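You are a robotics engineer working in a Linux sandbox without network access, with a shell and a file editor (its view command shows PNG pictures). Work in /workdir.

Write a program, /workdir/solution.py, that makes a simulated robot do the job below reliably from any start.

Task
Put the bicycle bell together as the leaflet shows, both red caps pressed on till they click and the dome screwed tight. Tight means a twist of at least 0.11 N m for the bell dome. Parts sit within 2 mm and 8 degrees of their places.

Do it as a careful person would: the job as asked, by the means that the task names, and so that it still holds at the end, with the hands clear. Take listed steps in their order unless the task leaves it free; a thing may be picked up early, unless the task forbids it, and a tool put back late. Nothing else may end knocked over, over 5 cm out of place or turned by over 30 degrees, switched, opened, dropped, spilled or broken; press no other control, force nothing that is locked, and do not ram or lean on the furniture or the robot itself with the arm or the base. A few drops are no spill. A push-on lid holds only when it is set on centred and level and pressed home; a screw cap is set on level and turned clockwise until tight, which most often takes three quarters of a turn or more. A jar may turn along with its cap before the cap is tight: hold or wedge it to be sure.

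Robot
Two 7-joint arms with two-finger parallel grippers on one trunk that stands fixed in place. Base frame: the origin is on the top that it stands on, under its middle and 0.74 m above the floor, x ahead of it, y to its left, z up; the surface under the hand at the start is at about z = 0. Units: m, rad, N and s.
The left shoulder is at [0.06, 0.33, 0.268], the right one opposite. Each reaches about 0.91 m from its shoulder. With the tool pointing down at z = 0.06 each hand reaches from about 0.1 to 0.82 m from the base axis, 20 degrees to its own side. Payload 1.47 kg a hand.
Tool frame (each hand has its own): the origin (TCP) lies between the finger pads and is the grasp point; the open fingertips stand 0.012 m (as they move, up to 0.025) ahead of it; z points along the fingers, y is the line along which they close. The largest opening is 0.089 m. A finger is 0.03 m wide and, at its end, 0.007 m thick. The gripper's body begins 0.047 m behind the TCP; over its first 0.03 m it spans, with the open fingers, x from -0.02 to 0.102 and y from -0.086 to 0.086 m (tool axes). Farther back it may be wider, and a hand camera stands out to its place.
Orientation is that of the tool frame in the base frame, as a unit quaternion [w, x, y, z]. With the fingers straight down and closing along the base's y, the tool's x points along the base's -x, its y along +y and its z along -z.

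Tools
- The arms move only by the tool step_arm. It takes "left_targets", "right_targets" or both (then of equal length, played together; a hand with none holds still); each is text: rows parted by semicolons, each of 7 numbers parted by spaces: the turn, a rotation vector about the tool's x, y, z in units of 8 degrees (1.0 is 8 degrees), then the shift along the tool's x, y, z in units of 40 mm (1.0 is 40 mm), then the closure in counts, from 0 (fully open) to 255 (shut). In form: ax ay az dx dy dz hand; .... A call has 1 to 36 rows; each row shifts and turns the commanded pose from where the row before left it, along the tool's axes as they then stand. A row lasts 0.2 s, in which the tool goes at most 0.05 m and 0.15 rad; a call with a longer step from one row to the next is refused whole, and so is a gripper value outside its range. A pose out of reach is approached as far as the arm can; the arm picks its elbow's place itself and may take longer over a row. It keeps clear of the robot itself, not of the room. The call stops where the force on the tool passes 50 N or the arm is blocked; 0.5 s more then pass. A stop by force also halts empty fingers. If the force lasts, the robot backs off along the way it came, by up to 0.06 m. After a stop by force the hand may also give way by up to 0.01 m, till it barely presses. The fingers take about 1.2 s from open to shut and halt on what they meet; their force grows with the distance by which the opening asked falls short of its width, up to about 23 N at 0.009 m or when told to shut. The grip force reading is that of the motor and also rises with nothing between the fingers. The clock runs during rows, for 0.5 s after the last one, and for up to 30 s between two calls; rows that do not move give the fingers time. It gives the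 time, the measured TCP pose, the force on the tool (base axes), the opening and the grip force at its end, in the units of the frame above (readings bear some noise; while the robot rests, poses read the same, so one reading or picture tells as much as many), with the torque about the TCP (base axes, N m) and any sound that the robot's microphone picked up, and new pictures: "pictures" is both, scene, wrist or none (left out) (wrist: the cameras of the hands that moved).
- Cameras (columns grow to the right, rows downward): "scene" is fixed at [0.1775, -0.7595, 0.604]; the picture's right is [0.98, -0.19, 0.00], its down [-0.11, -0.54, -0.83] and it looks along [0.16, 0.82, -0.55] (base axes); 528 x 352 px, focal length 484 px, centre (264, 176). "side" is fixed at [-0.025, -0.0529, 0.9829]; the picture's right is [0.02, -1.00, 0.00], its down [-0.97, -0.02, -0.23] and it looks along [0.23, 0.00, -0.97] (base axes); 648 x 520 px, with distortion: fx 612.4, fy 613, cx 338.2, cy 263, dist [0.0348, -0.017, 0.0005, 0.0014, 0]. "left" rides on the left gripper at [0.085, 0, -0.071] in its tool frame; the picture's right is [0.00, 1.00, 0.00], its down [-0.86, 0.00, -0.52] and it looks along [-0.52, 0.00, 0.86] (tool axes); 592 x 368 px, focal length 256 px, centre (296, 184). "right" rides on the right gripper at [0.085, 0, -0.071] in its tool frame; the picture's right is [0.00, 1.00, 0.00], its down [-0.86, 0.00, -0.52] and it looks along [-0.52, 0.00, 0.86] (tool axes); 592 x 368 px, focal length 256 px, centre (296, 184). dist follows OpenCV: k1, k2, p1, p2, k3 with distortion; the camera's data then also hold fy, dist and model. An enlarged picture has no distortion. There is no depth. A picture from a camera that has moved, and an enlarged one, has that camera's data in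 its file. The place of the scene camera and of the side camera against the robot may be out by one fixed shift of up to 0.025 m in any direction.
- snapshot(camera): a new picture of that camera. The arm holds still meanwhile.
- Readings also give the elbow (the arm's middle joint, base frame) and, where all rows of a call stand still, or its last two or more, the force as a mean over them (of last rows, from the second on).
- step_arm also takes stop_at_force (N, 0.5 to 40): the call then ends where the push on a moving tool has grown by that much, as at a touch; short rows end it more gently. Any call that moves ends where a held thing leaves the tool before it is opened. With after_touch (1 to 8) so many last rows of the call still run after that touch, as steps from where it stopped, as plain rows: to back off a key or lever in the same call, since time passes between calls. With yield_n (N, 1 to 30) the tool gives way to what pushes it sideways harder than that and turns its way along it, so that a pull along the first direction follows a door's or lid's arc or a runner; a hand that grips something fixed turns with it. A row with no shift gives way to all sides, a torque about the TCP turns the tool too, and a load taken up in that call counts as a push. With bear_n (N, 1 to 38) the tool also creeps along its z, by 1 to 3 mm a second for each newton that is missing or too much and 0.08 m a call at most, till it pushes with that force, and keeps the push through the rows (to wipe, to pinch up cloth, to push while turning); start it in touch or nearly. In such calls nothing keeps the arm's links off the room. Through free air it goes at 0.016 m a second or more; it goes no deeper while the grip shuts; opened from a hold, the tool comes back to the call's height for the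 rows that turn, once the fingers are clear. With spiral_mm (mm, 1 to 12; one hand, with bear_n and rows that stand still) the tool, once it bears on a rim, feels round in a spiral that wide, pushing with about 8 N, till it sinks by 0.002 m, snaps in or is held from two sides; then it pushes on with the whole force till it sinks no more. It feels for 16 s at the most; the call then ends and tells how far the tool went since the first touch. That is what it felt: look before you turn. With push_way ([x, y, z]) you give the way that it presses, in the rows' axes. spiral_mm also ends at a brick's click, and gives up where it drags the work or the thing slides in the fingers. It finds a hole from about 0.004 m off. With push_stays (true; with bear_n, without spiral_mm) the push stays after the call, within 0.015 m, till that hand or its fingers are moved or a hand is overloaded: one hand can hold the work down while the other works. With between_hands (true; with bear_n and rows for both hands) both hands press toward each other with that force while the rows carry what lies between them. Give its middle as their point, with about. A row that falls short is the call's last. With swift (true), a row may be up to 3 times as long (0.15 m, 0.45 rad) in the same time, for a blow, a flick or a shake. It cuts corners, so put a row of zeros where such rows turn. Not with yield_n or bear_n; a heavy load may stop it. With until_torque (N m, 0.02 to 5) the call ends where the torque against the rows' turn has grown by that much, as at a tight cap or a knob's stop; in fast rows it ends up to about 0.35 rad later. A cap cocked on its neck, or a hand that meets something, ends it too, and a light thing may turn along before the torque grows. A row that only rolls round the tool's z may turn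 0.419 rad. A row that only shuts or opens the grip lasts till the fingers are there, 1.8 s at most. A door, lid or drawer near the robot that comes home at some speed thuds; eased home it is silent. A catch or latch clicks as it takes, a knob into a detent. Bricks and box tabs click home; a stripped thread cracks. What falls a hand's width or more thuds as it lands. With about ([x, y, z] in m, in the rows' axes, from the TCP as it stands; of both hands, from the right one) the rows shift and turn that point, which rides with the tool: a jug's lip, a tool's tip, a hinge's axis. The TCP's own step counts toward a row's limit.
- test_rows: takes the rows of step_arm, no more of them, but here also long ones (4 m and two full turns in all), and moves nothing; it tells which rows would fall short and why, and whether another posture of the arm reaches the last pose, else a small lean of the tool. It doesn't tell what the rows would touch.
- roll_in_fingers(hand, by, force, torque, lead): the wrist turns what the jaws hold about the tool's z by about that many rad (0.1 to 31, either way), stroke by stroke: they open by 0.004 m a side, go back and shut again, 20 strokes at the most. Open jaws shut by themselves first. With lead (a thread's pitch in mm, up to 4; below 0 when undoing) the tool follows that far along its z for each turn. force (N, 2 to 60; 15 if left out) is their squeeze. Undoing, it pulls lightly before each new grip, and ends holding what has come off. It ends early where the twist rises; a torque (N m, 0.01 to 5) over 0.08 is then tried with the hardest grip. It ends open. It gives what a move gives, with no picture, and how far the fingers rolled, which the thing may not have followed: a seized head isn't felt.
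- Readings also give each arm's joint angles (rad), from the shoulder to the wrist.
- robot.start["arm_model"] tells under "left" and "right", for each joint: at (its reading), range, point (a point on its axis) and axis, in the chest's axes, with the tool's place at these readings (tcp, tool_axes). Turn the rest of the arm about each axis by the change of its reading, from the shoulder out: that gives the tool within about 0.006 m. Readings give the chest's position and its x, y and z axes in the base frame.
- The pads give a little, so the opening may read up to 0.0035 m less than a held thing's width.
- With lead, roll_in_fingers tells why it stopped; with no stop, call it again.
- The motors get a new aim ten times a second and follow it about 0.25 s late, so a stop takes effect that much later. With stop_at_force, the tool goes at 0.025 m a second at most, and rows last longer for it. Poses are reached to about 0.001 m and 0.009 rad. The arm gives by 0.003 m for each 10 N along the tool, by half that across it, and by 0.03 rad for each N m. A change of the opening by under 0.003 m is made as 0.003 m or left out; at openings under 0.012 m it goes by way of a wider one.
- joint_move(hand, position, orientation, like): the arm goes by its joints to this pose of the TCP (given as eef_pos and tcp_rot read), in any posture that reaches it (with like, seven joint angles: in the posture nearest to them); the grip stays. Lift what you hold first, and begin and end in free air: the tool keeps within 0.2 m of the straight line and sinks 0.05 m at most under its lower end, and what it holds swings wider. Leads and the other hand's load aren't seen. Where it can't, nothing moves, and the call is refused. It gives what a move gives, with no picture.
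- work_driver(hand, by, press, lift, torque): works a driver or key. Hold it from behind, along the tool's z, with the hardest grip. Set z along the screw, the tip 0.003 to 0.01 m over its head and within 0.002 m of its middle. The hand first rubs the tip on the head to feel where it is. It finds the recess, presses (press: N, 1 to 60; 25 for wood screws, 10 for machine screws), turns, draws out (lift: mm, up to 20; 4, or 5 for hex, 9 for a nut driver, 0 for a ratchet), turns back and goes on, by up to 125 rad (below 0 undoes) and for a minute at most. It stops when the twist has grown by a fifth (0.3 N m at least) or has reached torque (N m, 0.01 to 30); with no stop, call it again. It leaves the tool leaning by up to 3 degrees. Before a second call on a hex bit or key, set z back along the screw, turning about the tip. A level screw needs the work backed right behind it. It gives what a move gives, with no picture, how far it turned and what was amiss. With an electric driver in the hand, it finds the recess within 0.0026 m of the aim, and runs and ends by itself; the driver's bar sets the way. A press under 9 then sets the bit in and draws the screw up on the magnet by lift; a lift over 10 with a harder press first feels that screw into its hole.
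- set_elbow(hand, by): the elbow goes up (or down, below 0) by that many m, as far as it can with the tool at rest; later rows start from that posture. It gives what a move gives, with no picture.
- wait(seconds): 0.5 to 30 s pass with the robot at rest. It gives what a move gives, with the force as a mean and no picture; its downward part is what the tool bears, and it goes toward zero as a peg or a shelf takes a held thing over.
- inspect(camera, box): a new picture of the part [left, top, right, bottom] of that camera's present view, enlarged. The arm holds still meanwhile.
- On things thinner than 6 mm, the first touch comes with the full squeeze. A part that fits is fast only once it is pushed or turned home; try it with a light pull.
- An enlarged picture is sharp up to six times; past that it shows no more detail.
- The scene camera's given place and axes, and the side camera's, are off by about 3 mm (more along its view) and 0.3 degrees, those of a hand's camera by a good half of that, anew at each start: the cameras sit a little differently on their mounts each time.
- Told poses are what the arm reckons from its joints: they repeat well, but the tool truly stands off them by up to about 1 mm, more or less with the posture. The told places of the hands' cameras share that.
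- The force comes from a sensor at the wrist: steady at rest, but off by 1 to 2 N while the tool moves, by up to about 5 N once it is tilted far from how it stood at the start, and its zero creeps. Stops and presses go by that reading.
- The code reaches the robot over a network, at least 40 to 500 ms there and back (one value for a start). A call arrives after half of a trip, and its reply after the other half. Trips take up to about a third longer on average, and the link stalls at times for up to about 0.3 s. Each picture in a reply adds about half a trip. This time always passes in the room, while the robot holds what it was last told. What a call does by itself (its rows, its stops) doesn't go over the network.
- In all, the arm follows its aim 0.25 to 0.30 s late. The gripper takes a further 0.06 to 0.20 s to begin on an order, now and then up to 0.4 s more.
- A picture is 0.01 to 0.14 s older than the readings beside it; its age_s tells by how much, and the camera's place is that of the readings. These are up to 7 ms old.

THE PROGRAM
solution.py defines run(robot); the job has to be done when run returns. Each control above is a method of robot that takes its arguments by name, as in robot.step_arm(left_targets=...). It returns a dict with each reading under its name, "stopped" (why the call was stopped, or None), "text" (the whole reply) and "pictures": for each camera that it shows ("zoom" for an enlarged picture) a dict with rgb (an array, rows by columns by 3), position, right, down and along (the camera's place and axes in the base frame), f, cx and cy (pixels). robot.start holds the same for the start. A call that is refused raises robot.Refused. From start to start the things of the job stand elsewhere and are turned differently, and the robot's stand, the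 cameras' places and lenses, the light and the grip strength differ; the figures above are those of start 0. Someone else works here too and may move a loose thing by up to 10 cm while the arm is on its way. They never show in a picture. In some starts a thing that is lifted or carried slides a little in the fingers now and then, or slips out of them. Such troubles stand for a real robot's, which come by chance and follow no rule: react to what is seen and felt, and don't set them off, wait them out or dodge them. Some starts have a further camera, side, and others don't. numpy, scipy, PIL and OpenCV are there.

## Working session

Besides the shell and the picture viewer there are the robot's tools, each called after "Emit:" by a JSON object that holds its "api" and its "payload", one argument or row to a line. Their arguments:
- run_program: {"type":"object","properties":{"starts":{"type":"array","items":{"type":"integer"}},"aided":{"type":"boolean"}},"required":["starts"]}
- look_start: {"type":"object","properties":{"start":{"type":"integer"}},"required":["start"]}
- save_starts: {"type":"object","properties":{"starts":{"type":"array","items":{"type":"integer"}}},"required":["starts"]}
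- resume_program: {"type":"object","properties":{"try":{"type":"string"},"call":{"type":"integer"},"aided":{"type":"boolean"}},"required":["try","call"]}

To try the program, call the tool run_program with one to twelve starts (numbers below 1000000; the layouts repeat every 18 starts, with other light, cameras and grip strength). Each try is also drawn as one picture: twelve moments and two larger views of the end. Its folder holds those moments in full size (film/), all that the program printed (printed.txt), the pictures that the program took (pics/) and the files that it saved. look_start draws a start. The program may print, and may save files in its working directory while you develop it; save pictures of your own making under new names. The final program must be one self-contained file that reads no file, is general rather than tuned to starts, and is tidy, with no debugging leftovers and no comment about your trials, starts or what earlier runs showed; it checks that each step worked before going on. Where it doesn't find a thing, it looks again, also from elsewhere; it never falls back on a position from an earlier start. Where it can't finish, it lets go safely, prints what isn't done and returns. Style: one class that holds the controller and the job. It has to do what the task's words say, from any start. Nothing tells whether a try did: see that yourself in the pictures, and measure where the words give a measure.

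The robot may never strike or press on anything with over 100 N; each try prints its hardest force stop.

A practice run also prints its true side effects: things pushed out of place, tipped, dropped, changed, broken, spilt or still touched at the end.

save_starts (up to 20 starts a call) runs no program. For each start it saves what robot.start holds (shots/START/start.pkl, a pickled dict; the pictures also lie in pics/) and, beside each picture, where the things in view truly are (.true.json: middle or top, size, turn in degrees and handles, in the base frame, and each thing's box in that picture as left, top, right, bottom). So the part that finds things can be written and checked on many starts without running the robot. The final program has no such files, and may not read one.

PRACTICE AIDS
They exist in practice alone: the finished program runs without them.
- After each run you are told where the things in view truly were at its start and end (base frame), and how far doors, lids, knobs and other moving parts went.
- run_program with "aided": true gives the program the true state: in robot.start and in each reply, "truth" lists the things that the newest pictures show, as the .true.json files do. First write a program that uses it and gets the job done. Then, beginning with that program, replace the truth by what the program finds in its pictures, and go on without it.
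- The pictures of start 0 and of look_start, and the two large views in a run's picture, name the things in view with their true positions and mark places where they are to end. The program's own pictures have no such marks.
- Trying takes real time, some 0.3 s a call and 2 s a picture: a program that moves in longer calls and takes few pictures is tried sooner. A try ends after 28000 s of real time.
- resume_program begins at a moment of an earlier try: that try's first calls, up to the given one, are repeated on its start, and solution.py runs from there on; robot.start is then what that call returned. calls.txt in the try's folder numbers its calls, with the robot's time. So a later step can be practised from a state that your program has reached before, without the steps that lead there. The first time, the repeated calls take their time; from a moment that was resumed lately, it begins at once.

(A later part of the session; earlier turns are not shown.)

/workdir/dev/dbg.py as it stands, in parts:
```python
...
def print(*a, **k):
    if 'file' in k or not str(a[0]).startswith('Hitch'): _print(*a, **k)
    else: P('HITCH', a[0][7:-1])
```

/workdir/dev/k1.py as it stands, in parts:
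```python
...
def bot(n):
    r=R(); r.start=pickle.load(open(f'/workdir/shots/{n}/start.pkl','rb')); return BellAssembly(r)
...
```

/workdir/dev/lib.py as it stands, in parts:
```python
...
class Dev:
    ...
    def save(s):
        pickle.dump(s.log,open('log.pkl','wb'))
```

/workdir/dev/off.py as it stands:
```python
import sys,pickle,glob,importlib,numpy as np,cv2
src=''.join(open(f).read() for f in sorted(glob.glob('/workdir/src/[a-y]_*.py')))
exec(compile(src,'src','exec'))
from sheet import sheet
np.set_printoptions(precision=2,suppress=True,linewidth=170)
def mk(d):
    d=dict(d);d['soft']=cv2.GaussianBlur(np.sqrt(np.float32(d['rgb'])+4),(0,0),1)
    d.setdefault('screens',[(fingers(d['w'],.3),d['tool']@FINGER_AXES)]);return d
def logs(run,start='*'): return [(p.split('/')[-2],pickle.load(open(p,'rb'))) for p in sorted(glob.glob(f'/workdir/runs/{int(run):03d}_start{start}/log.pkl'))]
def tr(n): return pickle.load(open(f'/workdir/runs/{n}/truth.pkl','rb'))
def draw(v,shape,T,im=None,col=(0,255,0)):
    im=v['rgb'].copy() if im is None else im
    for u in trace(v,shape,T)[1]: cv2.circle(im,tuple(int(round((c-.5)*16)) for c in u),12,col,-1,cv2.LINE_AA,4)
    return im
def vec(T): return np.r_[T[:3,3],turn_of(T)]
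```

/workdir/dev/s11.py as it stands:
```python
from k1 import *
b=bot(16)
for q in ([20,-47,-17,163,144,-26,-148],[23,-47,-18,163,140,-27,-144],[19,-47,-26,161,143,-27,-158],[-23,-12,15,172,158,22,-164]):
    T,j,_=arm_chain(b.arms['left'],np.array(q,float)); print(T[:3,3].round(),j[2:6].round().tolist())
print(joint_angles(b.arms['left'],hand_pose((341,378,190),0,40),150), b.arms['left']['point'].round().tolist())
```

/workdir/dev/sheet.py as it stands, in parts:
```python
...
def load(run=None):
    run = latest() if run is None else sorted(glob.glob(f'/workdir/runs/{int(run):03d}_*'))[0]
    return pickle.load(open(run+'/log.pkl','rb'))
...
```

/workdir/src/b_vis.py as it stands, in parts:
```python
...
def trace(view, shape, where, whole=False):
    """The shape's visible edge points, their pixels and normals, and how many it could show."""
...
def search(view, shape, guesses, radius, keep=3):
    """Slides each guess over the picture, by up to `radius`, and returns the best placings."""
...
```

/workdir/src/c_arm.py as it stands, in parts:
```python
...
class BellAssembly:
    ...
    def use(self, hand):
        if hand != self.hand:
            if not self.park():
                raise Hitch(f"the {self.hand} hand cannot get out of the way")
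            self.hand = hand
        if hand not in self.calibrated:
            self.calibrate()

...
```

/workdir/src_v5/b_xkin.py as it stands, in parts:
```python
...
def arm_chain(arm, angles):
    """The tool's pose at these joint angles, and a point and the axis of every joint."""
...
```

```bash
cd /workdir; ls runs | tail -40 | tr '\n' ' '; echo; for f in runs/03[1-7]*/trace.txt runs/03[1-7]*/*/trace.txt; do [ -f "$f" ] && grep -H "leant" "$f" | head -3 | cut -c1-330; done 2>/dev/null | head -50
```

```text
033_start409 033_start410 033_start411 033_start412 033_start413 034_start500 034_start501 034_start502 034_start503 034_start504 034_start505 034_start506 034_start507 034_start508 034_start509 034_start510 034_start511 035_start600 035_start601 035_start602 035_start603 035_start604 035_start605 035_start606 035_start607 035_start608 035_start609 036_start601 036_start603 036_start604 036_start605 036_start606 036_start607 036_start608 037_start604 037_start608 037_start610 037_start611 037_start612 037_start625 
runs/031_start403/trace.txt:644 move l [170.  -23.9 190. ] 109 err [-5.1 -5.4 14. ] F [ 0.9  0.4 -0.2] Tz -0.03 w 0.0 [ -58   47  125  161  -72   35 -129] FAIL  the left forearm leant on something, up to 36 N hardest press of base, trunk or arm so far: 36 N stops so far: 1 stopped in row 2 (left hand): the arm was blocked (forea
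runs/031_start404/trace.txt:542 move l [340.  160.6 319.9] 0 err [-0.7 59.2  0.4] F [ 0.7  0.8 -0.1] Tz 0.05 w 0.0 [ 78 -34 -25 132 -25  74  61] FAIL  the left forearm leant on something, up to 62 N hardest press of base, trunk or arm so far: 38 N stops so far: 1 stopped in row 7 (left hand): the arm was blocked (forearm on some
runs/031_start404/trace.txt:575 move l [339.4 101.4 319.3] -0 err [ 0.3 -0.5  0.2] F [0.8 1.  0.1] Tz 0.05 w 0.0   the left forearm leant on something, up to 10 N hardest press of base, trunk or arm so far: 38 N stops so far: 1
runs/031_start404/trace.txt:597 move l [338.8   1.4 319. ] -0 err [ 1.4 -0.1 -0.3] F [ 0.6  1.2 -0.1] Tz 0.06 w 0.0   the left forearm leant on something, up to 6 N hardest press of base, trunk or arm so far: 38 N stops so far: 1
runs/032_start405/trace.txt:153 swing l [329.5 468.5 190. ] 135 err [ -1.6  -0.1 -26.9] F [-0.2 -0.4  0.4] Tz -0.05 w 16.3 [ 14  27 -14 110 151 -82 -32] FAIL the left forearm leant on something, up to 48 N hardest press of base, trunk or arm so far: 48 N stops so far: 1 stopped (left hand): the arm was blocked (forearm on someth
runs/032_start405/trace.txt:154 swing l [329.4 468.5 250. ] 135 err [ 0.3 -0.8  0.6] F [-0.3 -0.6  0.1] Tz -0.07 w 16.3 [ 17  24 -20 109 149 -89 -37]  the left forearm leant on something, up to 7 N hardest press of base, trunk or arm so far: 48 N stops so far: 1
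runs/032_start405/trace.txt:157 move l [329.5 468.5  69. ] 135 err [ 55.9  -1.6 -38.9] F [-0.3 -0.4 -0.1] Tz -0.05 w 16.3 [ 15  38 -17 111 152 -76 -29] FAIL  the left forearm leant on something, up to 33 N hardest press of base, trunk or arm so far: 48 N stops so far: 2 stopped in row 8 (left hand): the arm was blocked; the comm
runs/033_start408/trace.txt:849 swing l [260.3  29.8 190. ] -162 err [ -91.9  129.3 -135.6] F [-0.7 -0.6  1.4] Tz -0.01 w 0.0 [ 38 -41 -12 142  -3  70 -13] FAIL the left forearm leant on something, up to 28 N stops so far: 1 stopped (left hand): the arm was blocked (forearm on something outside); the commanded pose is now the me
runs/033_start408/trace.txt:851 swing l [260.3  29.9 249.8] -162 err [-109.   129.6  -78.9] F [-0.4 -0.3  0.9] Tz -0.01 w 0.0 [ 34 -40  -9 142  -1  70 -17] FAIL the left forearm leant on something, up to 49 N hardest press of base, trunk or arm so far: 46 N stops so far: 2 stopped (left hand): the arm was blocked (forearm on som
runs/033_start408/trace.txt:852 swing l [310.4  29.9 220.1] -162 err [-48.5 118.  -85.1] F [-0.5  0.   1. ] Tz -0.02 w 0.0 [ 45 -36 -16 140   0  70 -32] FAIL the left forearm leant on something, up to 25 N hardest press of base, trunk or arm so far: 46 N stops so far: 3 stopped (left hand): the arm was blocked; the commanded pos
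runs/033_start412/trace.txt:539 move l [340.  115.1 320. ] -0 err [-0.6 20.6  0.4] F [ 0.1 -0.3 -0.3] Tz 0.01 w 0.0 [ 85 -35 -30 131 -28  76  65] FAIL  the left forearm leant on something, up to 73 N hardest press of base, trunk or arm so far: 47 N stops so far: 1 stopped in row 7 (left hand): the arm was blocked (forearm on som
runs/033_start412/trace.txt:540 move l [339.5  94.5 319.5] -0 err [ 0.7 -0.6  0.1] F [ 0.2 -0.6 -0.4] Tz 0.01 w 0.0   the left forearm leant on something, up to 12 N hardest press of base, trunk or arm so far: 47 N stops so far: 1
runs/033_start412/trace.txt:543 swing l [230.  -94.9 320. ] -90 err [ 0.   0.1 -0. ] F [-0.  -0.4 -0.8] Tz -0.01 w 0.0 [ 89 -14 -21 119   0  63 -21]  the left forearm leant on something, up to 9 N hardest press of base, trunk or arm so far: 47 N stops so far: 1
runs/035_start601/trace.txt:1509 swing l [246.1 184.  190. ] -48 err [ 2.3 -9.  -6.8] F [-0.4  0.9 -0.7] Tz -0.01 w 0.0 [ 36 -48   1 161   0  67  -8] FAIL the left forearm leant on something, up to 24 N stops so far: 1 stopped (left hand): the arm was blocked (forearm on something outside); the commanded pose is now the measured
runs/035_start601/trace.txt:1511 swing l [246.2 183.9 250. ] -48 err [ 2.2 -7.5 40. ] F [-0.6  1.  -0.8] Tz -0.01 w 0.0 [ 33 -48   4 158   2  70 -11] FAIL the left forearm leant on something, up to 60 N hardest press of base, trunk or arm so far: 60 N stops so far: 2 stopped (left hand): the arm was blocked (forearm on something
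runs/035_start601/trace.txt:1814 move l [252.  439.4 190. ] 90 err [-13.6   0.4   6.4] F [-0.2 -1.6  1.4] Tz -0.26 w 0.0 [ 50 -33 -20 170 -56  97 151] FAIL  the left forearm leant on something, up to 41 N hardest press of base, trunk or arm so far: 60 N stops so far: 3 stopped in row 2 (left hand): the arm was blocked (forearm o
runs/036_start603/trace.txt:473 swing l [268. 509. 190.] 135 err [-15.3  -1.8 -41.2] F [ 0.7 -0.5 -0.7] Tz -0.06 w 18.2 [-122  -88   81  120 -152  -76 -106] FAIL the left forearm leant on something, up to 53 N hardest press of base, trunk or arm so far: 51 N stops so far: 1 stopped (left hand): the arm was blocked (forearm on so
runs/036_start603/trace.txt:477 move l [268.  509.   46.6] 135 err [-1.   0.3  0.2] F [ 0.3 -0.5 -0.5] Tz -0.07 w 18.2   the left forearm leant on something, up to 5 N hardest press of base, trunk or arm so far: 51 N stops so far: 1
runs/036_start603/trace.txt:481 move l [268.  509.   26.6] 135 err [-0.2 -0.1 -0.7] F [ 0.4 -0.4 -0.5] Tz -0.05 w 18.2   the left forearm leant on something, up to 9 N hardest press of base, trunk or arm so far: 51 N stops so far: 1
runs/036_start606/trace.txt:449 move l [396.4 324.2  67.8] 129 err [-23.  -31.2 -60.5] F [ 0.5  0.3 -0.1] Tz 0.00 w 12.8 [124 -31 -99 125 144 -56  -6] FAIL  the left forearm leant on something, up to 26 N stops so far: 1 stopped in row 4 (left hand): the arm was blocked (forearm on something outside); the commanded pose is now t
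runs/037_start610/trace.txt:466 move l [341. 378. 190.] -0 err [-1.3 -2.1  1. ] F [ 0.4  0.7 -0.2] Tz 0.07 w 0.0 [  23  -47  -18  163  140  -27 -144] FAIL  the left forearm leant on something, up to 37 N hardest press of base, trunk or arm so far: 37 N stops so far: 1 stopped in row 2 (left hand): the arm was blocked (forearm on
runs/037_start610/trace.txt:485 move l [340.6 480.1 190.3] -0 err [-1.8 85.1  0.1] F [ 0.1  0.7 -0.3] Tz 0.05 w 0.0 [  21  -47  -22  162  143  -27 -153] FAIL  the left forearm leant on something, up to 59 N hardest press of base, trunk or arm so far: 58 N stops so far: 2 stopped in row 3 (left hand): the arm was blocked (forearm
runs/037_start610/trace.txt:525 move l [339.4 495.  189.4] -0 err [-5.  81.4  0.7] F [ 0.4  0.4 -0.3] Tz 0.05 w 0.0 [  19  -47  -26  161  143  -27 -158] FAIL  the left forearm leant on something, up to 199 N hardest press of base, trunk or arm so far: 181 N stops so far: 3 stopped in row 3 (left hand): the arm was blocked (forea
runs/037_start612/trace.txt:227 swing l [344.7 323.6 189.9] -168 err [ -2.8 -37.  -17.6] F [-0.2 -0.6 -0.1] Tz -0.02 w 0.0 [100 -24 -74 125 153 -64  48] FAIL the left forearm leant on something, up to 66 N stops so far: 1 stopped (left hand): the arm was blocked; the commanded pose is now the measured one
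runs/037_start612/trace.txt:229 swing l [394.8 323.5 220. ] -168 err [ 8.6 -6.6 -1. ] F [ 0.2 -0.6  0.2] Tz -0.02 w 0.0 [106 -24 -85 118 153 -67  43] FAIL the left forearm leant on something, up to 58 N hardest press of base, trunk or arm so far: 57 N stops so far: 2 stopped (left hand): the arm was blocked (forearm on something
runs/037_start612/trace.txt:235 move l [351.9 386.4  78.1] -168 err [ 13.7 -41.5 -60.1] F [-0.  -0.9  0.3] Tz -0.01 w 20.8 [ 96 -19 -87 133 155 -51  38] FAIL  the left forearm leant on something, up to 25 N hardest press of base, trunk or arm so far: 57 N stops so far: 3 stopped in row 3 (left hand): the arm was blocked (forearm
```

```bash
cd /workdir; cat dev/k1.py; cat dev/tr.sh; cat dev/mk2.sh; cat dev/tail.py; python3 dev/s11.py 2>&1 | tail; ls dev/dev; ls shots | head -40 | tr '\n' ' '
```

```text
from off import *
class R: pass
def bot(n):
    r=R(); r.start=pickle.load(open(f'/workdir/shots/{n}/start.pkl','rb')); return BellAssembly(r)
b=bot(0)
def show(h,A,wa,B,wb,say):
    arm=b.arms[h]; qa=joint_angles(arm,A,wa) if not isinstance(wa,list) else np.array(wa,float); qb=joint_angles(arm,B,wb)
    print(say,qa.round(),qb.round())
    A=arm_chain(arm,qa)[0]
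    for t in np.linspace(0,1,7):
        T,pts,_=arm_chain(arm,qa+t*(qb-qa)); p=T[:3,3]; d=B[:3,3]-A[:3,3]; s=np.clip((p-A[:3,3])@d/(d@d),0,1)
        print('   ',p.round(),'dev',round(np.linalg.norm(p-A[:3,3]-s*d)),'tilt',round(180-tilt_of(T)),'elbow',pts[3].round(), 'cam',carry(T,(100,0,-70)).round())
if False:
    print(b.arms['right']['range'])
    show('right',hand_pose((250,-170.8,270),-6),150,hand_pose((234,-107,270),90),0,'refused')
    show('right',hand_pose((250,-170.8,270),-6),150,hand_pose((434,-107,370),90),0,'refused')
    show('left',hand_pose((250,452,270),67),150,hand_pose((172,513,270),43),0,'ok')
    show('left',hand_pose((250,-59,270),90),-150,hand_pose((244,-178,270),6),0,'ok')
    show('left',hand_pose((300,370,520),0),0,hand_pose((112,41,270),82),-150,'ok')
#!/bin/bash
# tr.sh RUN START PATTERN NTH COUNT
f=/workdir/runs/$1_start$2/trace.txt
n=$(grep -n -- "$3" $f | sed -n "$4p" | cut -d: -f1); tail -n +$n $f | grep -v -E "^   sight" | sed -E 's/ *hardest press of base, trunk or arm so far: [0-9]+ N//; s/stops so far: [0-9]+(, the hardest at [0-9]+ N)?//; s/ +/ /g; s/\[ /[/g; s/Tz \S+ //' | grep -v -E "${6:-zzzz}" | cut -c1-200 | head -$5
#!/bin/bash
cd /workdir; cat src/[a-y]_*.py "$@" > solution.py


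def run(robot):
    BellAssembly(robot).run()
[339. 379. 188.] [[-141.0, 403.0, 468.0], [-104.0, 406.0, 505.0], [230.0, 339.0, 418.0], [230.0, 339.0, 418.0]]
[342. 380. 189.] [[-137.0, 414.0, 468.0], [-100.0, 415.0, 504.0], [231.0, 333.0, 418.0], [231.0, 333.0, 418.0]]
[335. 413. 184.] [[-143.0, 400.0, 468.0], [-105.0, 411.0, 502.0], [235.0, 379.0, 420.0], [235.0, 379.0, 420.0]]
[342. 375.  33.] [[4.0, 306.0, 555.0], [55.0, 313.0, 565.0], [238.0, 356.0, 269.0], [238.0, 356.0, 269.0]]
[  16.79  -45.38  -16.7   161.34  150.    -24.88 -156.32] [[60.0, 330.0, 0.0], [60.0, 330.0, 0.0], [-4.0, 380.0, 282.0], [36.0, 350.0, 296.0], [318.0, 143.0, 328.0], [318.0, 143.0, 328.0], [379.0, 98.0, 231.0]]
0 1 10 1000 1003 11 12 13 14 15 16 17 18 19 2 20 22 28 3 31 32 36 4 40 49 5 50 5004 6 7 77777 8 9 ls: cannot access 'dev/dev': No such file or directory
```

```bash
cd /workdir; cat > dev/s12.py <<'E'
from k1 import *
import re,glob
rows=[]
for f in sorted(glob.glob('/workdir/runs/0[23]*/trace.txt')):
    st=int(re.search(r'start(\d+)',f).group(1))
    for l in open(f):
        if 'leant' in l and 'FAIL' in l:
            m=re.search(r'\[([-\d ]+)\] FAIL',l)
            q=np.array(m.group(1).split(),float); n=re.search(r'(\w+ \w+) leant on (\w+), up to (\d+)',l)
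            rows.append((f.split('/')[-2],st,q,n.groups(), l.split()[2]))
bots={}
for r,st,q,n,h in rows:
    L=st%18
    b=bots.setdefault(L,bot(L)) if L not in bots else bots[L]
    T,j,_=arm_chain(b.arms['left' if h=='l' else 'right'],q)
    print(r,'L%d'%L,n[0],n[2],'tool',T[:3,3].round().astype(int),'j2',j[2].round().astype(int),'elb',j[3].round().astype(int),'wr',j[4].round().astype(int),'j6',j[6].round().astype(int))
E
cd dev && python3 s12.py; cd ..; grep -l -i "wall" runs/*/printed.txt runs/*/*.txt 2>/dev/null | sort -u | head; ls runs/037_start610; cat shots/16/pics/000_scene.true.json | head -c 1500
```

```text
031_start403 L7 left forearm 36 tool [167 -35 178] j2 [174 512 468] elb [199 471 490] wr [174 145 364] j6 [144  40 306]
031_start404 L8 left forearm 62 tool [338  99 317] j2 [ 26 491 511] elb [ 56 457 537] wr [250 164 550] j6 [306  98 463]
031_start404 L8 left forearm 61 tool [338  98 320] j2 [ 13 483 514] elb [ 43 449 540] wr [246 162 552] j6 [305  97 466]
031_start404 L8 left forearm 220 tool [344 113 319] j2 [ -7 475 514] elb [ 24 443 541] wr [248 173 551] j6 [312 111 465]
031_start404 L8 left forearm 56 tool [339 126 313] j2 [-24 471 511] elb [  8 440 539] wr [242 179 546] j6 [308 122 459]
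031_start404 L8 left forearm 55 tool [339 134 316] j2 [-31 476 505] elb [  1 447 535] wr [239 190 547] j6 [307 132 462]
032_start405 L9 left forearm 48 tool [343 454 203] j2 [189 298 529] elb [236 299 506] wr [529 313 313] j6 [421 369 299]
032_start405 L9 left forearm 33 tool [329 470 138] j2 [234 283 499] elb [276 288 468] wr [526 326 224] j6 [416 383 223]
033_start408 L12 left forearm 28 tool [341 192 298] j2 [-92 448 489] elb [-54 433 523] wr [254 264 530] j6 [328 214 445]
033_start408 L12 left forearm 49 tool [341 193 295] j2 [-96 435 492] elb [-59 420 526] wr [254 260 528] j6 [329 213 443]
033_start408 L12 left forearm 25 tool [336 161 285] j2 [-62 452 505] elb [-23 433 535] wr [274 246 521] j6 [337 189 432]
033_start408 L12 left forearm 36 tool [339 158 285] j2 [-55 453 508] elb [-15 434 537] wr [281 245 521] j6 [343 187 432]
033_start408 L12 left forearm 45 tool [340 159 283] j2 [-60 442 511] elb [-20 423 539] wr [281 243 520] j6 [344 187 430]
033_start408 L12 left forearm 28 tool [349 146 300] j2 [-38 456 514] elb [  3 436 540] wr [298 247 532] j6 [358 184 444]
033_start412 L16 left forearm 73 tool [338  97 316] j2 [ 45 497 508] elb [ 75 463 534] wr [256 162 552] j6 [308  95 462]
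033_start412 L16 left forearm 60 tool [340  89 322] j2 [ 43 493 511] elb [ 72 458 537] wr [256 159 556] j6 [309  90 469]
035_start601 L7 left forearm 24 tool [252 188 194] j2 [-116  458  464] elb [-88 437 503] wr [189 231 441] j6 [251 187 344]
035_start601 L7 left forearm 60 tool [254 186 212] j2 [-123  449  464] elb [-95 426 503] wr [189 225 458] j6 [252 183 361]
035_start601 L7 left forearm 41 tool [251 440 174] j2 [-42 452 514] elb [ -2 432 541] wr [216 245 339] j6 [252 305 237]
035_start601 L7 left forearm 52 tool [256 437 178] j2 [-53 443 514] elb [-14 422 541] wr [213 242 342] j6 [253 302 242]
035_start601 L7 left forearm 49 tool [256 437 167] j2 [-41 442 519] elb [  0 421 545] wr [217 243 334] j6 [254 301 232]
035_start601 L7 left forearm 57 tool [250 439 190] j2 [-57 456 505] elb [-19 436 535] wr [213 244 355] j6 [253 304 255]
035_start601 L7 left forearm 36 tool [247 435 187] j2 [-63 445 508] elb [-24 425 537] wr [218 244 358] j6 [255 303 257]
036_start603 L9 left forearm 53 tool [296 476 189] j2 [215  82 278] elb [259 109 286] wr [484 375 335] j6 [382 380 266]
036_start606 L12 left forearm 26 tool [386 282 128] j2 [144 455 519] elb [191 432 515] wr [443 232 375] j6 [389 285 278]
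037_start610 L16 left forearm 37 tool [342 380 189] j2 [-137  414  468] elb [-100  415  504] wr [231 333 418] j6 [246 379 304]
037_start610 L16 left forearm 59 tool [337 392 185] j2 [-140  407  468] elb [-102  413  503] wr [234 356 419] j6 [243 392 302]
037_start610 L16 left forearm 199 tool [335 413 184] j2 [-143  400  468] elb [-105  411  502] wr [235 379 420] j6 [241 410 301]
037_start610 L16 left forearm 21 tool [338 413 193] j2 [-139  410  468] elb [-100  420  502] wr [241 378 430] j6 [246 411 311]
037_start610 L16 left forearm 57 tool [336 406 191] j2 [-136  397  475] elb [-97 408 509] wr [245 383 432] j6 [245 405 310]
037_start610 L16 left forearm 34 tool [335 407 197] j2 [-127  409  479] elb [-87 420 511] wr [256 388 442] j6 [250 408 320]
037_start610 L16 left forearm 31 tool [339 406 203] j2 [-127  409  479] elb [-87 420 511] wr [257 390 447] j6 [253 408 325]
037_start610 L16 left forearm 54 tool [340 408 203] j2 [-125  394  486] elb [-85 406 517] wr [260 399 449] j6 [254 409 326]
037_start610 L16 left forearm 26 tool [332 399 203] j2 [-116  408  489] elb [-74 418 519] wr [271 393 454] j6 [256 404 332]
037_start610 L16 left forearm 24 tool [371 293 267] j2 [-28 447 522] elb [ 17 432 544] wr [330 276 521] j6 [312 307 403]
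037_start610 L16 left forearm 25 tool [373 288 267] j2 [-30 434 527] elb [ 16 420 548] wr [336 278 523] j6 [314 304 404]
037_start610 L16 left forearm 27 tool [363 305 273] j2 [-23 445 524] elb [ 23 431 545] wr [343 288 530] j6 [313 317 414]
037_start610 L16 left forearm 23 tool [363 309 268] j2 [-21 441 527] elb [ 26 428 547] wr [348 290 525] j6 [316 319 410]
037_start610 L16 left forearm 26 tool [364 319 266] j2 [-23 440 527] elb [ 24 428 547] wr [351 300 523] j6 [317 329 408]
037_start610 L16 left forearm 40 tool [360 317 264] j2 [-24 433 529] elb [ 24 422 549] wr [352 301 521] j6 [316 327 407]
037_start610 L16 left forearm 44 tool [371 328 272] j2 [-18 438 529] elb [ 30 428 547] wr [364 319 530] j6 [326 340 415]
037_start610 L16 left forearm 39 tool [370 329 271] j2 [-19 431 531] elb [ 29 423 549] wr [365 320 529] j6 [326 340 414]
037_start610 L16 left forearm 19 tool [373 336 280] j2 [-16 439 529] elb [ 32 431 547] wr [369 329 538] j6 [329 348 423]
037_start610 L16 left forearm 41 tool [375 341 274] j2 [-15 429 534] elb [ 35 422 550] wr [374 333 532] j6 [333 351 417]
037_start610 L16 left forearm 44 tool [366 352 272] j2 [-20 418 536] elb [ 30 415 552] wr [375 351 530] j6 [328 362 417]
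037_start610 L16 left forearm 52 tool [368 366 271] j2 [-13 411 540] elb [ 37 411 554] wr [385 372 528] j6 [334 377 416]
037_start610 L16 left forearm 46 tool [372 375 274] j2 [ -6 424 538] elb [ 45 422 551] wr [393 377 531] j6 [341 385 420]
037_start610 L16 left forearm 37 tool [373 375 272] j2 [ -4 425 538] elb [ 47 423 550] wr [394 378 529] j6 [342 385 418]
037_start610 L16 left forearm 40 tool [377 376 278] j2 [ -4 425 538] elb [ 47 423 550] wr [395 380 535] j6 [344 386 423]
037_start610 L16 left forearm 59 tool [367 384 267] j2 [ -3 408 543] elb [ 48 409 555] wr [397 390 523] j6 [340 392 414]
037_start610 L16 left forearm 43 tool [360 391 266] j2 [ -4 401 545] elb [ 47 404 556] wr [397 398 522] j6 [337 398 414]
037_start610 L16 left forearm 52 tool [357 402 260] j2 [  0 416 542] elb [ 51 419 552] wr [400 408 514] j6 [338 410 408]
037_start610 L16 left forearm 36 tool [359 399 266] j2 [  1 417 542] elb [ 53 419 552] wr [402 404 520] j6 [340 406 414]
037_start610 L16 left forearm 21 tool [359 403 265] j2 [  1 417 542] elb [ 53 419 552] wr [402 404 520] j6 [340 409 414]
037_start610 L16 left forearm 30 tool [363 410 269] j2 [  1 417 542] elb [ 53 420 552] wr [403 413 524] j6 [342 415 417]
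037_start610 L16 left forearm 33 tool [361 400 271] j2 [  3 418 542] elb [ 54 420 552] wr [404 400 526] j6 [342 405 420]
037_start610 L16 left forearm 27 tool [361 399 269] j2 [  4 419 542] elb [ 56 421 552] wr [405 401 524] j6 [343 405 418]
037_start610 L16 left forearm 40 tool [362 397 268] j2 [  6 402 547] elb [ 57 405 556] wr [407 400 522] j6 [343 402 417]
037_start610 L16 left forearm 47 tool [350 322 281] j2 [ 31 446 536] elb [ 80 431 547] wr [405 298 532] j6 [342 328 431]
037_start610 L16 left forearm 293 tool [238 157 207] j2 [-101  460  475] elb [-75 434 512] wr [182 202 455] j6 [239 154 357]
037_start610 L16 left forearm 51 tool [236 152 223] j2 [-106  460  472] elb [-82 432 509] wr [176 197 470] j6 [235 149 372]
037_start610 L16 left forearm 46 tool [211 143 167] j2 [-99 468 472] elb [-78 438 509] wr [157 195 414] j6 [212 142 317]
037_start610 L16 left forearm 167 tool [236 140 203] j2 [-79 474 482] elb [-54 445 518] wr [180 192 449] j6 [234 138 352]
037_start610 L16 left forearm 51 tool [234 144 200] j2 [-93 458 482] elb [-68 429 518] wr [179 189 448] j6 [234 140 350]
037_start610 L16 left forearm 24 tool [243 189 172] j2 [-121  457  460] elb [-95 435 500] wr [180 232 419] j6 [242 188 322]
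037_start610 L16 left forearm 61 tool [243 188 192] j2 [-130  449  456] elb [-105  426  496] wr [179 227 439] j6 [242 186 342]
037_start612 L0 left forearm 66 tool [358 289 209] j2 [ 81 447 536] elb [128 426 542] wr [412 237 457] j6 [356 287 359]
037_start612 L0 left forearm 58 tool [385 316 219] j2 [ 93 445 536] elb [142 426 538] wr [449 271 465] j6 [385 314 369]
037_start612 L0 left forearm 25 tool [346 347 138] j2 [ 70 425 545] elb [122 417 546] wr [416 313 384] j6 [347 346 287]
calls.txt
film
film.png
log.pkl
pics
printed.txt
solution.py
trace.txt
{"time_s": 0.0, "things": [{"name": "thumb lever", "centre": [0.327, 0.109, 0.027], "size": [0.027, 0.038, 0.014], "yaw": -95.0, "tilt": 0, "foot_top_z": [0.02, 0.034], "box": [369, 186, 384, 204]}, {"name": "white gear", "centre": [0.266, 0.116, 0.025], "size": [0.018, 0.018, 0.009], "yaw": -95.0, "tilt": 0, "foot_top_z": [0.02, 0.029], "box": [348, 177, 358, 185]}, {"name": "yellow striker rotor", "centre": [0.219, 0.12, 0.029], "size": [0.041, 0.012, 0.018], "yaw": -95.0, "tilt": 0, "foot_top_z": [0.02, 0.038], "box": [328, 163, 342, 176]}, {"name": "brass striker ring", "centre": [0.176, -0.172, 0.024], "size": [0.014, 0.013, 0.003], "yaw": -104.0, "tilt": 0, "foot_top_z": [0.022, 0.025], "box": [228, 242, 236, 249]}, {"name": "brass striker ring", "centre": [0.163, -0.222, 0.024], "size": [0.014, 0.013, 0.003], "yaw": -104.0, "tilt": 0, "foot_top_z": [0.022, 0.025], "box": [204, 256, 212, 263]}, {"name": "red peg cap", "centre": [0.131, -0.16, 0.024], "size": [0.01, 0.01, 0.007], "yaw": -104.0, "tilt": 0, "foot_top_z": [0.02, 0.027]}, {"name": "red peg cap", "centre": [0.118, -0.211, 0.024], "size": [0.01, 0.01, 0.007], "yaw": -104.0, "tilt": 0, "foot_top_z": [0.02, 0.027], "box": [192, 241, 198, 247]}, {"name": "bell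 dome", "centre": [0.329, 0.002, 0.015], "size": [0.058, 0.058, 0.03], "yaw": -153.0, "tilt": 0, "foot_top_z": [0.0, 0.03], "box": [335, 219, 365, 248]}, {"name": "bell leaflet", "centre": [0.53, -0.029, 0.133], "size": [0.42, 0.193, 0.265], "yaw": -93.0, "t
```

```bash
cd /workdir/dev; cat > s13.py <<'E'
from k1 import *
import re,glob
for r in ['031_start403','031_start404','032_start405','033_start408','033_start412','035_start601','036_start603','036_start606','037_start610','037_start612']:
    try: L=pickle.load(open(f'/workdir/runs/{r}/log.pkl','rb'))
    except Exception as e: print(r,e); continue
    s=[d['state'] for d in L if 'state' in d]
    if s: print(r, int(r[9:])%18, np.round(s[-1]['table']).tolist(), 'stand', s[-1]['known']['stand'][0][:3,3].round(), 'paper', s[-1]['paper'].min(0).round() if len(s[-1]['paper']) else None, s[-1]['paper'].max(0).round() if len(s[-1]['paper']) else None)
b=bot(0); a=b.arms['left']; T,j,ax=arm_chain(a,a['at']); print(a['at'].round(), j.round(), ax.round(2), b.robot.start['left_elbow'])
E
python3 s13.py; cd ..; sed -n 1,163p src/b_vis.py | grep -n "def " ; grep -n -A22 "def table_ends" src/*.py; cat runs/037_start610/printed.txt | tail -5
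```

```text
032_start405 9 [-500.0, 500.0, -819.0, 80.0, -78.0, 640.0] stand [236.  39.  72.] paper [ 409. -523.] [530. 352.]
033_start408 12 [-500.0, 500.0, -819.0, 80.0, -79.0, 539.0] stand [234. -60.  71.] paper [ 404. -709.] [558. 117.]
033_start412 16 [-500.0, 500.0, -819.0, 79.0, -79.0, 540.0] stand [235. -60.  71.] paper [ 408. -680.] [530. 318.]
035_start601 7 [-500.0, 500.0, -820.0, 79.0, -80.0, 543.0] stand [236. -60.  71.] paper [ 350. -594.] [554. 812.]
036_start603 9 [-500.0, 500.0, -819.0, 80.0, -80.0, 644.0, -253.0, 637.0, -534.0, 365.0, -159.0, 637.0, 11.0, 638.0, 12.0, 639.0, 11.0, 638.0, -204.0, 636.0, 11.0, 638.0, -330.0, 569.0, -230.0, 637.0, 11.0, 638.0, -157.0, 637.0, 11.0, 638.0, 12.0, 639.0, 2.0, 638.0, 3.0, 639.0, 2.0, 638.0, 10.0, 639.0] stand [235.  40.  71.] paper [ 392. -534.] [528. 253.]
036_start606 12 [-500.0, 500.0, -819.0, 80.0, -79.0, 539.0, -250.0, 535.0, -235.0, 535.0, -191.0, 535.0, -92.0, 537.0, -90.0, 537.0, -270.0, 533.0, -91.0, 537.0, -257.0, 535.0] stand [235. -61.  72.] paper [ 445. -253.] [450. 107.]
037_start610 16 [-500.0, 500.0, -819.0, 80.0, -79.0, 544.0, -251.0, 535.0, -511.0, 387.0, -246.0, 536.0, -293.0, 535.0, -474.0, 425.0, -114.0, 537.0, -71.0, 827.0, 6.0, 538.0, -527.0, 372.0, -393.0, 506.0, 30.0, 543.0, -393.0, 505.0] stand [235. -60.  71.] paper [ 426. -348.] [529. 264.]
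037_start612 0 [-500.0, 500.0, -819.0, 79.0, -80.0, 542.0, -251.0, 536.0, -511.0, 387.0, -231.0, 537.0, -90.0, 539.0, -89.0, 539.0, -89.0, 539.0, -90.0, 539.0, -90.0, 539.0, -89.0, 538.0, -227.0, 537.0, -387.0, 511.0, -567.0, 186.0, -557.0, 342.0, -339.0, 535.0, -337.0, 536.0, -338.0, 535.0, -338.0, 535.0, -338.0, 535.0, -518.0, 381.0, -178.0, 538.0, -679.0, 220.0, -90.0, 539.0, -420.0, 479.0, -600.0, 186.0] stand [235. -60.  71.] paper [ 397. -670.] [538. 294.]
[  40.  -12.   -1.  112.   -0.   80. -141.] [[ 60. 330. 268.]
 [ 60. 330. 268.]
 [ 14. 368. 555.]
 [ 54. 336. 566.]
 [327. 115. 583.]
 [327. 115. 583.]
 [386.  67. 486.]] [[ 0.    0.   -1.  ]
 [ 0.64  0.77  0.  ]
 [ 0.16 -0.13 -0.98]
 [ 0.63  0.78 -0.  ]
 [-0.76  0.62  0.17]
 [ 0.63  0.78  0.  ]
 [-0.    0.    1.  ]] [0.054, 0.3361, 0.566]
6:def project(view, points):
11:def slide(view, where, other, axis):
17:def crisp(view):
22:def screened(view, points):
29:def trace(view, shape, where, whole=False):
43:def nearest_edges(view, pixels, normals, span):
59:def fit(views, shape, guess, slack, start=None, spans=(8, 6, 4, 3, 2.5, 2.5)):
88:def search(view, shape, guesses, radius, keep=3):
114:def sight(view, shape, guesses, radius, slack):
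120:def cross_sight(views, shape, guesses, radius, slack):
132:def support(view, shape, where):
140:def can_rest(where, points):
148:def fullest(views, shape, starts, slack, least):
150:    def merit(result):
src/b_wsee.py:76:def table_ends(view):
src/b_wsee.py-77-    """How far to either side the table top is seen to go on, judged by its colour under the hand."""
src/b_wsee.py-78-    flat, cells = plan_view(view, cv2.GaussianBlur(np.float32(view["rgb"]), (0, 0), 1.5), 0)
src/b_wsee.py-79-    flat, ys = flat[(cells[:, 0, 0] > 60) & (cells[:, 0, 0] < 400)], cells[0, :, 1]
src/b_wsee.py-80-    hue = np.log((flat[..., ::2] + 4) / (flat[..., 1:2] + 4))
src/b_wsee.py-81-    usual = np.median(hue[:, np.abs(ys - ys.mean()) < 150].reshape(-1, 2), 0)
src/b_wsee.py-82-    ys = ys[(np.abs(hue - usual).max(2) < 0.1).mean(0) > 0.25]
src/b_wsee.py-83-    return [ys.min(), ys.max()] if len(ys) else []
src/b_wsee.py-84-
src/b_wsee.py-85-
The bell is put together.
```

View /workdir/runs/037_start610/film.png

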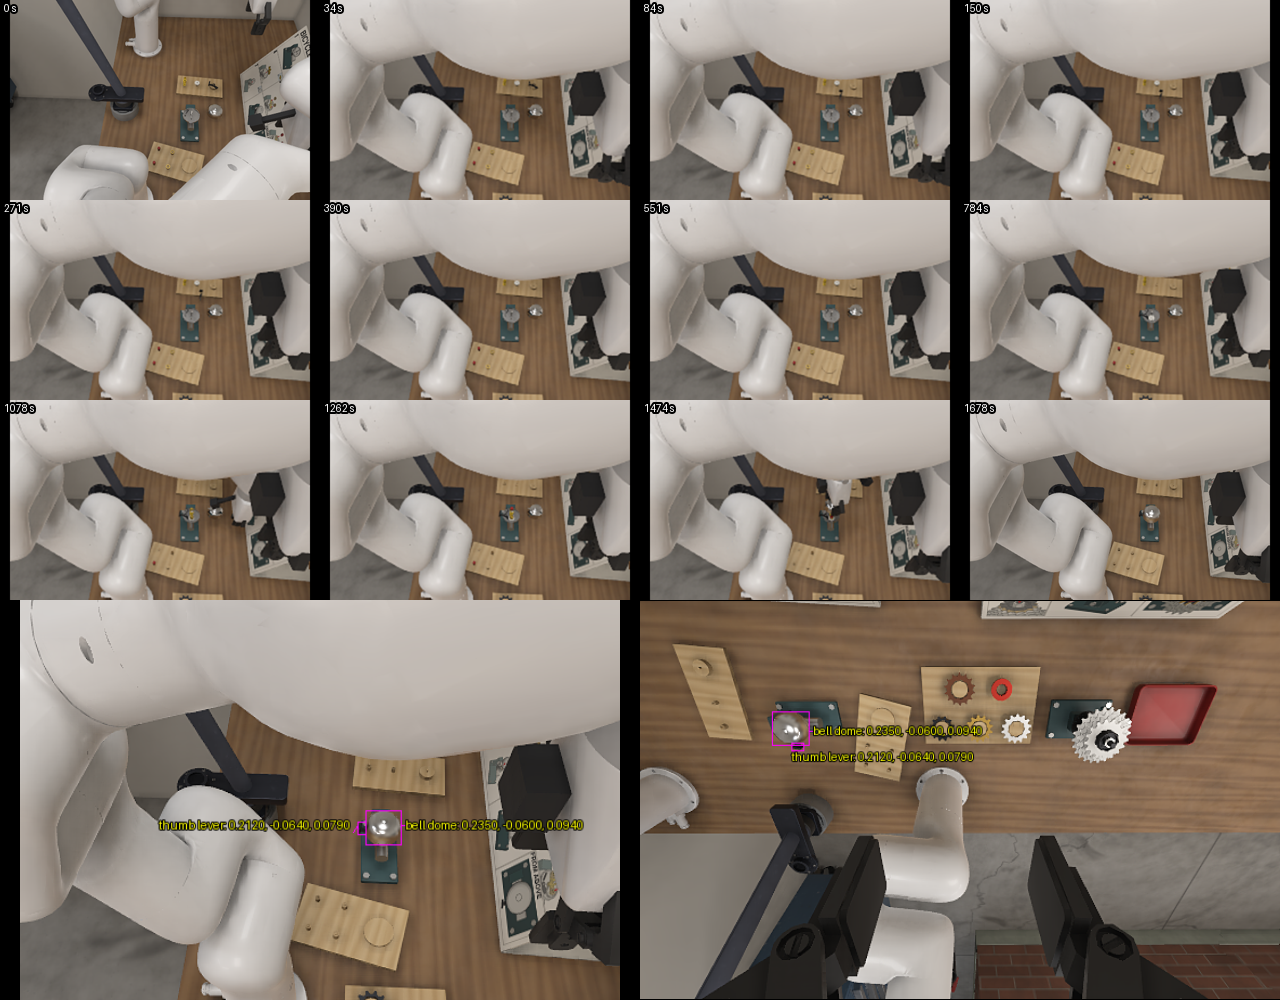

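```bash
cd /workdir/dev; cat > s14.py <<'E'
from k1 import *
import re,glob
import matplotlib; matplotlib.use('Agg'); import matplotlib.pyplot as plt
pts=[]
for d in sorted(glob.glob('/workdir/runs/0[23]*_start*')):
    try: txt=open(d+'/trace.txt').read()
    except: continue
    L=int(re.search(r'start(\d+)',d).group(1))%18
    for l in txt.split('\n'):
        m=re.search(r' (swing|move) l .* w [\d.]+ \[([-\d ]+)\]',l)
        if m:
            q=np.array(m.group(2).split(),float); T,j,ax=arm_chain(b.arms['left'],q)
            pts.append((L,'leant' in l and 'FAIL' in l,*j[3],*ax[3],*j[4],*ax[5],*j[2]))
pts=np.array(pts); np.save('/tmp/pts.npy',pts)
for L in range(18):
    s=pts[pts[:,0]==L]
    if len(s): print(L,len(s),int(s[:,1].sum()),'max elbow y free',s[s[:,1]==0][:,3].max().round(),'max wrist x',s[s[:,1]==0][:,8].max().round())
s=pts[np.isin(pts[:,0],(0,7,8,12,16))]
fig,a=plt.subplots(1,2,figsize=(14,6))
a[0].scatter(s[:,6],s[:,3],c=np.where(s[:,1]>0,'r','b'),s=8); a[0].set_xlabel('axis y'); a[0].set_ylabel('elbow y'); a[0].set_ylim(330,500); a[0].grid()
a[1].scatter(s[:,6],s[:,15],c=np.where(s[:,1]>0,'r','b'),s=8); a[1].set_ylim(330,530); a[1].grid()
plt.savefig('/workdir/v/elbow.png')
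E
python3 s14.py
```

```text
Traceback (most recent call last):
  File "/workdir/dev/s14.py", line 3, in <module>
    import matplotlib; matplotlib.use('Agg'); import matplotlib.pyplot as plt
    ^^^^^^^^^^^^^^^^^
ModuleNotFoundError: No module named 'matplotlib'
```

```bash
cd /workdir/dev; python3 - <<'E'
s=open('s14.py').read()
s=s.replace("import matplotlib; matplotlib.use('Agg'); import matplotlib.pyplot as plt\n","")
s=s[:s.index('fig,a=')]
s+='''
for lo in np.arange(-1,1,0.1):
    t=s[(s[:,6]>=lo)&(s[:,6]<lo+0.1)]
    if len(t):
        f=t[t[:,1]==0][:,3]; c=t[t[:,1]>0][:,3]
        print('axis y %.1f'%lo,len(t),'free top',np.sort(f)[-4:].round(),'contact',np.sort(c).round()[[0,len(c)//2,-1]] if len(c) else '')
'''
open('s14.py','w').write(s)
E
python3 s14.py
```

```text
0 142 3 max elbow y free 445.0 max wrist x 510.0
1 146 0 max elbow y free 428.0 max wrist x 402.0
2 82 0 max elbow y free 395.0 max wrist x 281.0
3 68 0 max elbow y free 396.0 max wrist x 259.0
4 111 0 max elbow y free 416.0 max wrist x 325.0
5 131 0 max elbow y free 442.0 max wrist x 408.0
6 239 0 max elbow y free 518.0 max wrist x 462.0
7 222 8 max elbow y free 449.0 max wrist x 472.0
8 243 5 max elbow y free 438.0 max wrist x 401.0
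9 271 3 max elbow y free 530.0 max wrist x 529.0
10 435 0 max elbow y free 573.0 max wrist x 467.0
11 99 0 max elbow y free 436.0 max wrist x 432.0
12 225 7 max elbow y free 424.0 max wrist x 517.0
13 568 0 max elbow y free 614.0 max wrist x 441.0
14 575 0 max elbow y free 543.0 max wrist x 520.0
15 177 0 max elbow y free 489.0 max wrist x 519.0
16 147 43 max elbow y free 425.0 max wrist x 400.0
17 125 0 max elbow y free 483.0 max wrist x 412.0
axis y -0.2 7 free top [360. 360. 405. 408.] contact 
axis y -0.1 5 free top [291. 354. 359. 437.] contact 
axis y -0.0 9 free top [385. 412. 415. 415.] contact 
axis y 0.1 10 free top [349. 355. 374. 435.] contact [472. 472. 472.]
axis y 0.2 6 free top [222. 253. 318. 385.] contact 
axis y 0.3 65 free top [431. 438. 440. 449.] contact 
axis y 0.4 130 free top [405. 411. 442. 445.] contact [458. 463. 463.]
axis y 0.5 98 free top [412. 415. 424. 439.] contact [449. 456. 456.]
axis y 0.6 53 free top [340. 369. 380. 422.] contact [438. 443. 447.]
axis y 0.7 101 free top [426. 427. 429. 431.] contact [429. 432. 435.]
axis y 0.8 107 free top [395. 404. 405. 423.] contact [420. 428. 437.]
axis y 0.9 388 free top [406. 408. 411. 411.] contact [404. 420. 431.]
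```

```bash
cd /workdir/dev; cat > s15.py <<'E'
from k1 import *
import re,glob
pts=np.load('/tmp/pts.npy')
s=pts[pts[:,8]>455]
for r in s[np.argsort(-s[:,8])][:26]: print(int(r[0]),int(r[1]),'wrist',r[8:11].round(),'axis',r[11:14].round(2))
E
python3 s15.py; cd ..; grep -m3 joint_move runs/034_start500/calls.txt | cut -c1-400; dev/tr.sh 036 603 "swing l .268. 509. 190" 1 3;  dev/tr.sh 032 405 "swing l .329.5 468.5 190" 1 5; python3 - <<'E'
import json
for n in (9,):
    for t in json.load(open(f'/workdir/shots/{n}/pics/000_scene.true.json'))['things']:
        if 'leaf' in t['name']: print(t)
E
```

```text
9 1 wrist [529. 313. 313.] axis [-0.37 -0.82 -0.43]
9 0 wrist [529. 330. 347.] axis [-0.32 -0.8  -0.5 ]
9 1 wrist [526. 326. 224.] axis [-0.42 -0.81 -0.41]
9 0 wrist [523. 308. 331.] axis [-0.39 -0.81 -0.44]
14 0 wrist [520. 679. 423.] axis [-0.63  0.74  0.23]
15 0 wrist [519. 361. 390.] axis [-0.21 -0.78 -0.59]
12 0 wrist [517. 373. 431.] axis [-0.05  0.99 -0.12]
0 0 wrist [510. 282. 484.] axis [-0.52 -0.85  0.01]
14 0 wrist [497. 679. 266.] axis [-0.63  0.75  0.19]
12 0 wrist [486. 438. 264.] axis [-0.16  0.98 -0.1 ]
12 0 wrist [486. 438. 264.] axis [-0.16  0.98 -0.1 ]
12 0 wrist [486. 368. 447.] axis [-0.06  1.   -0.08]
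9 1 wrist [484. 375. 336.] axis [ 0.54 -0.17 -0.82]
7 0 wrist [472. 346. 314.] axis [ 0.5  -0.07 -0.87]
7 0 wrist [472. 346. 314.] axis [ 0.5  -0.07 -0.87]
12 0 wrist [468. 440. 277.] axis [-0.17  0.98 -0.09]
9 0 wrist [468. 373. 281.] axis [-0.34 -0.81 -0.48]
10 0 wrist [467. 630. 445.] axis [-0.63  0.77  0.15]
6 0 wrist [462. 548. 220.] axis [ 0.72 -0.52  0.45]
9 0 wrist [461. 409. 393.] axis [ 0.62  0.12 -0.78]
6 0 wrist [460. 545. 229.] axis [ 0.72 -0.54  0.44]
6 0 wrist [458. 459. 252.] axis [-0.13  0.87 -0.48]
6 0 wrist [457. 543. 227.] axis [ 0.73 -0.52  0.44]
2 4.5 s joint_move
6 11.9 s joint_move
8 14.5 s joint_move
473 swing l [268. 509. 190.] 135 err [-15.3 -1.8 -41.2] F [0.7 -0.5 -0.7] w 18.2 [-122 -88 81 120 -152 -76 -106] FAIL the left forearm leant on something, up to 53 N stopped (left hand): the arm was b
 refused left [268. 509. 190.] 135 [-126. -96. 79. 123. -150. -74. -112.] 1 own
474 swing l [268. 509. 250.] 135 err [0.7 0.1 -0.2] F [0.2 -0.4 -0.4] w 18.2 [-130 -96 68 121 -153 -78 -122] 
153 swing l [329.5 468.5 190. ] 135 err [-1.6 -0.1 -26.9] F [-0.2 -0.4 0.4] w 16.3 [14 27 -14 110 151 -82 -32] FAIL the left forearm leant on something, up to 48 N stopped (left hand): the arm was blo
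 refused left [329. 469. 190.] 135 [13. 31. -15. 111. 150. -82. -31.] 1 own
154 swing l [329.4 468.5 250. ] 135 err [0.3 -0.8 0.6] F [-0.3 -0.6 0.1] w 16.3 [17 24 -20 109 149 -89 -37] the left forearm leant on something, up to 7 N 
157 move l [329.5 468.5 69. ] 135 err [55.9 -1.6 -38.9] F [-0.3 -0.4 -0.1] w 16.3 [15 38 -17 111 152 -76 -29] FAIL the left forearm leant on something, up to 33 N stopped in row 8 (left hand): the arm
158 move l [328.2 467.5 140. ] 135 err [-0.3 0.6 0.1] F [-0.5 -0.4 -0.1] w 16.3 
{'name': 'bell leaflet', 'centre': [0.51, 0.048, 0.133], 'size': [0.42, 0.193, 0.265], 'yaw': -79.0, 'tilt': 0, 'foot_top_z': [0.0, 0.265], 'box': [349, 99, 528, 352]}
```

```bash
cd /workdir; grep -n -B12 "103 N\|10[0-9] N" runs/037_start611/trace.txt | grep -E "EXAMINE|pick|relays|plans" | cut -c1-220 | head; grep -h "EXAMINE" runs/03[5-7]*/trace.txt | grep -v none | sed -E 's/ +/ /g; s/\[ /[/g' | awk '{n=NF; if ($n>14 || $n<-4) print}' | cut -c1-140 | head -50
```

```text
556-   EXAMINE cap [ 274. -351.   20.] v211-213 none
558-   EXAMINE cap [ 301. -366.   20.] v214-215 none
560-   EXAMINE cap [ 274. -362.   20.] v216-217 [ 280.97 -370.77   15.73] yaw -23 tilt 73 low 8.9
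561-== pick cap
562-   plans 0 0.1s []
563-   relays 2432 27.6s [(25.3, 'r', 0, 12, 'lean', 30), (25.6, 'r', 0, 12, 'lean', 30)]
 EXAMINE lever [220. -60. 97.] v125-126 [222.13 -53.86 82.01] yaw -24 tilt 6 low 73.4
 EXAMINE gear [286. 85. 20.] v68-69 [286.62 84.48 20.3 ] yaw -64 tilt 151 low 15.2
 EXAMINE gear [265. 103. 20.] v68-69 [267.59 104.38 30.93] yaw 0 tilt 2 low 21.3
 EXAMINE gear [188. 589. 20.] v60-61 [193.04 590.1 28.85] yaw 6 tilt 2 low 19.2
 EXAMINE gear [182. 628. 20.] v52-53 [187.93 630.71 28.37] yaw -8 tilt 6 low 18.5
 EXAMINE gear [182. 631. 20.] v69-70 [186.62 630.56 27.17] yaw -7 tilt 2 low 17.5
 EXAMINE dome [234. 429. 96.] v164-165 [233.53 437.69 75.84] yaw 5 tilt 179 low 45.8
 EXAMINE dome [234. 429. 96.] v202-203 [234.23 438.34 72.52] yaw 90 tilt 177 low 42.2
 EXAMINE dome [205. 435. 20.] v238-240 [229.64 437.12 65.87] yaw 112 tilt 174 low 35.4
 EXAMINE dome [234. 426. 96.] v262-263 [232.86 438.59 71.11] yaw 158 tilt 174 low 40.6
 EXAMINE dome [235. 424. 96.] v285-286 [234.09 440.15 60.06] yaw 0 tilt 4 low 58.0
 EXAMINE dome [234. 428. 96.] v322-323 [233.78 437.61 74.84] yaw 157 tilt 178 low 44.6
 EXAMINE ring [176. -173. 20.] v86-87 [178.17 -172.68 24.43] yaw 70 tilt 1 low 21.3
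 EXAMINE cap [304. -259. 20.] v86-87 [312.93 -252.07 29.77] yaw 7 tilt 53 low 21.6
 EXAMINE cap [301. -366. 20.] v108-110 [290.85 -358.78 25.63] yaw -18 tilt 106 low 21.1
 EXAMINE cap [272. -352. 20.] v120-121 [288.54 -355.54 28.89] yaw -49 tilt 111 low 24.6
 EXAMINE cap [278. -368. 20.] v143-144 [288.21 -358.56 24.89] yaw -52 tilt 119 low 21.0
 EXAMINE cap [290. -371. 20.] v155-156 [287.86 -359.52 23.64] yaw -43 tilt 118 low 19.7
 EXAMINE cap [301. -344. 20.] v180-181 [315.87 -344.12 28.88] yaw -135 tilt 111 low 24.6
 EXAMINE cap [274. -352. 20.] v192-194 [286.59 -358. 22.34] yaw -57 tilt 98 low 17.5
 EXAMINE gear [234. 130. 20.] v68-69 [238.56 133.68 33.93] yaw -6 tilt 28 low 23.5
 EXAMINE ring [286. -195. 20.] v108-109 [290.3 -195.66 26.1 ] yaw -100 tilt 59 low 18.6
 EXAMINE ring [242. -31. 96.] v194-196 [225.06 -59.06 68.09] yaw -1 tilt 22 low 62.7
 EXAMINE ring [244. 501. 97.] v68-69 [236.09 488.26 95.18] yaw -100 tilt 1 low 92.1
 EXAMINE cap [223. 353. 20.] v90-91 [225.28 353.48 27.93] yaw 0 tilt 0 low 20.9
```

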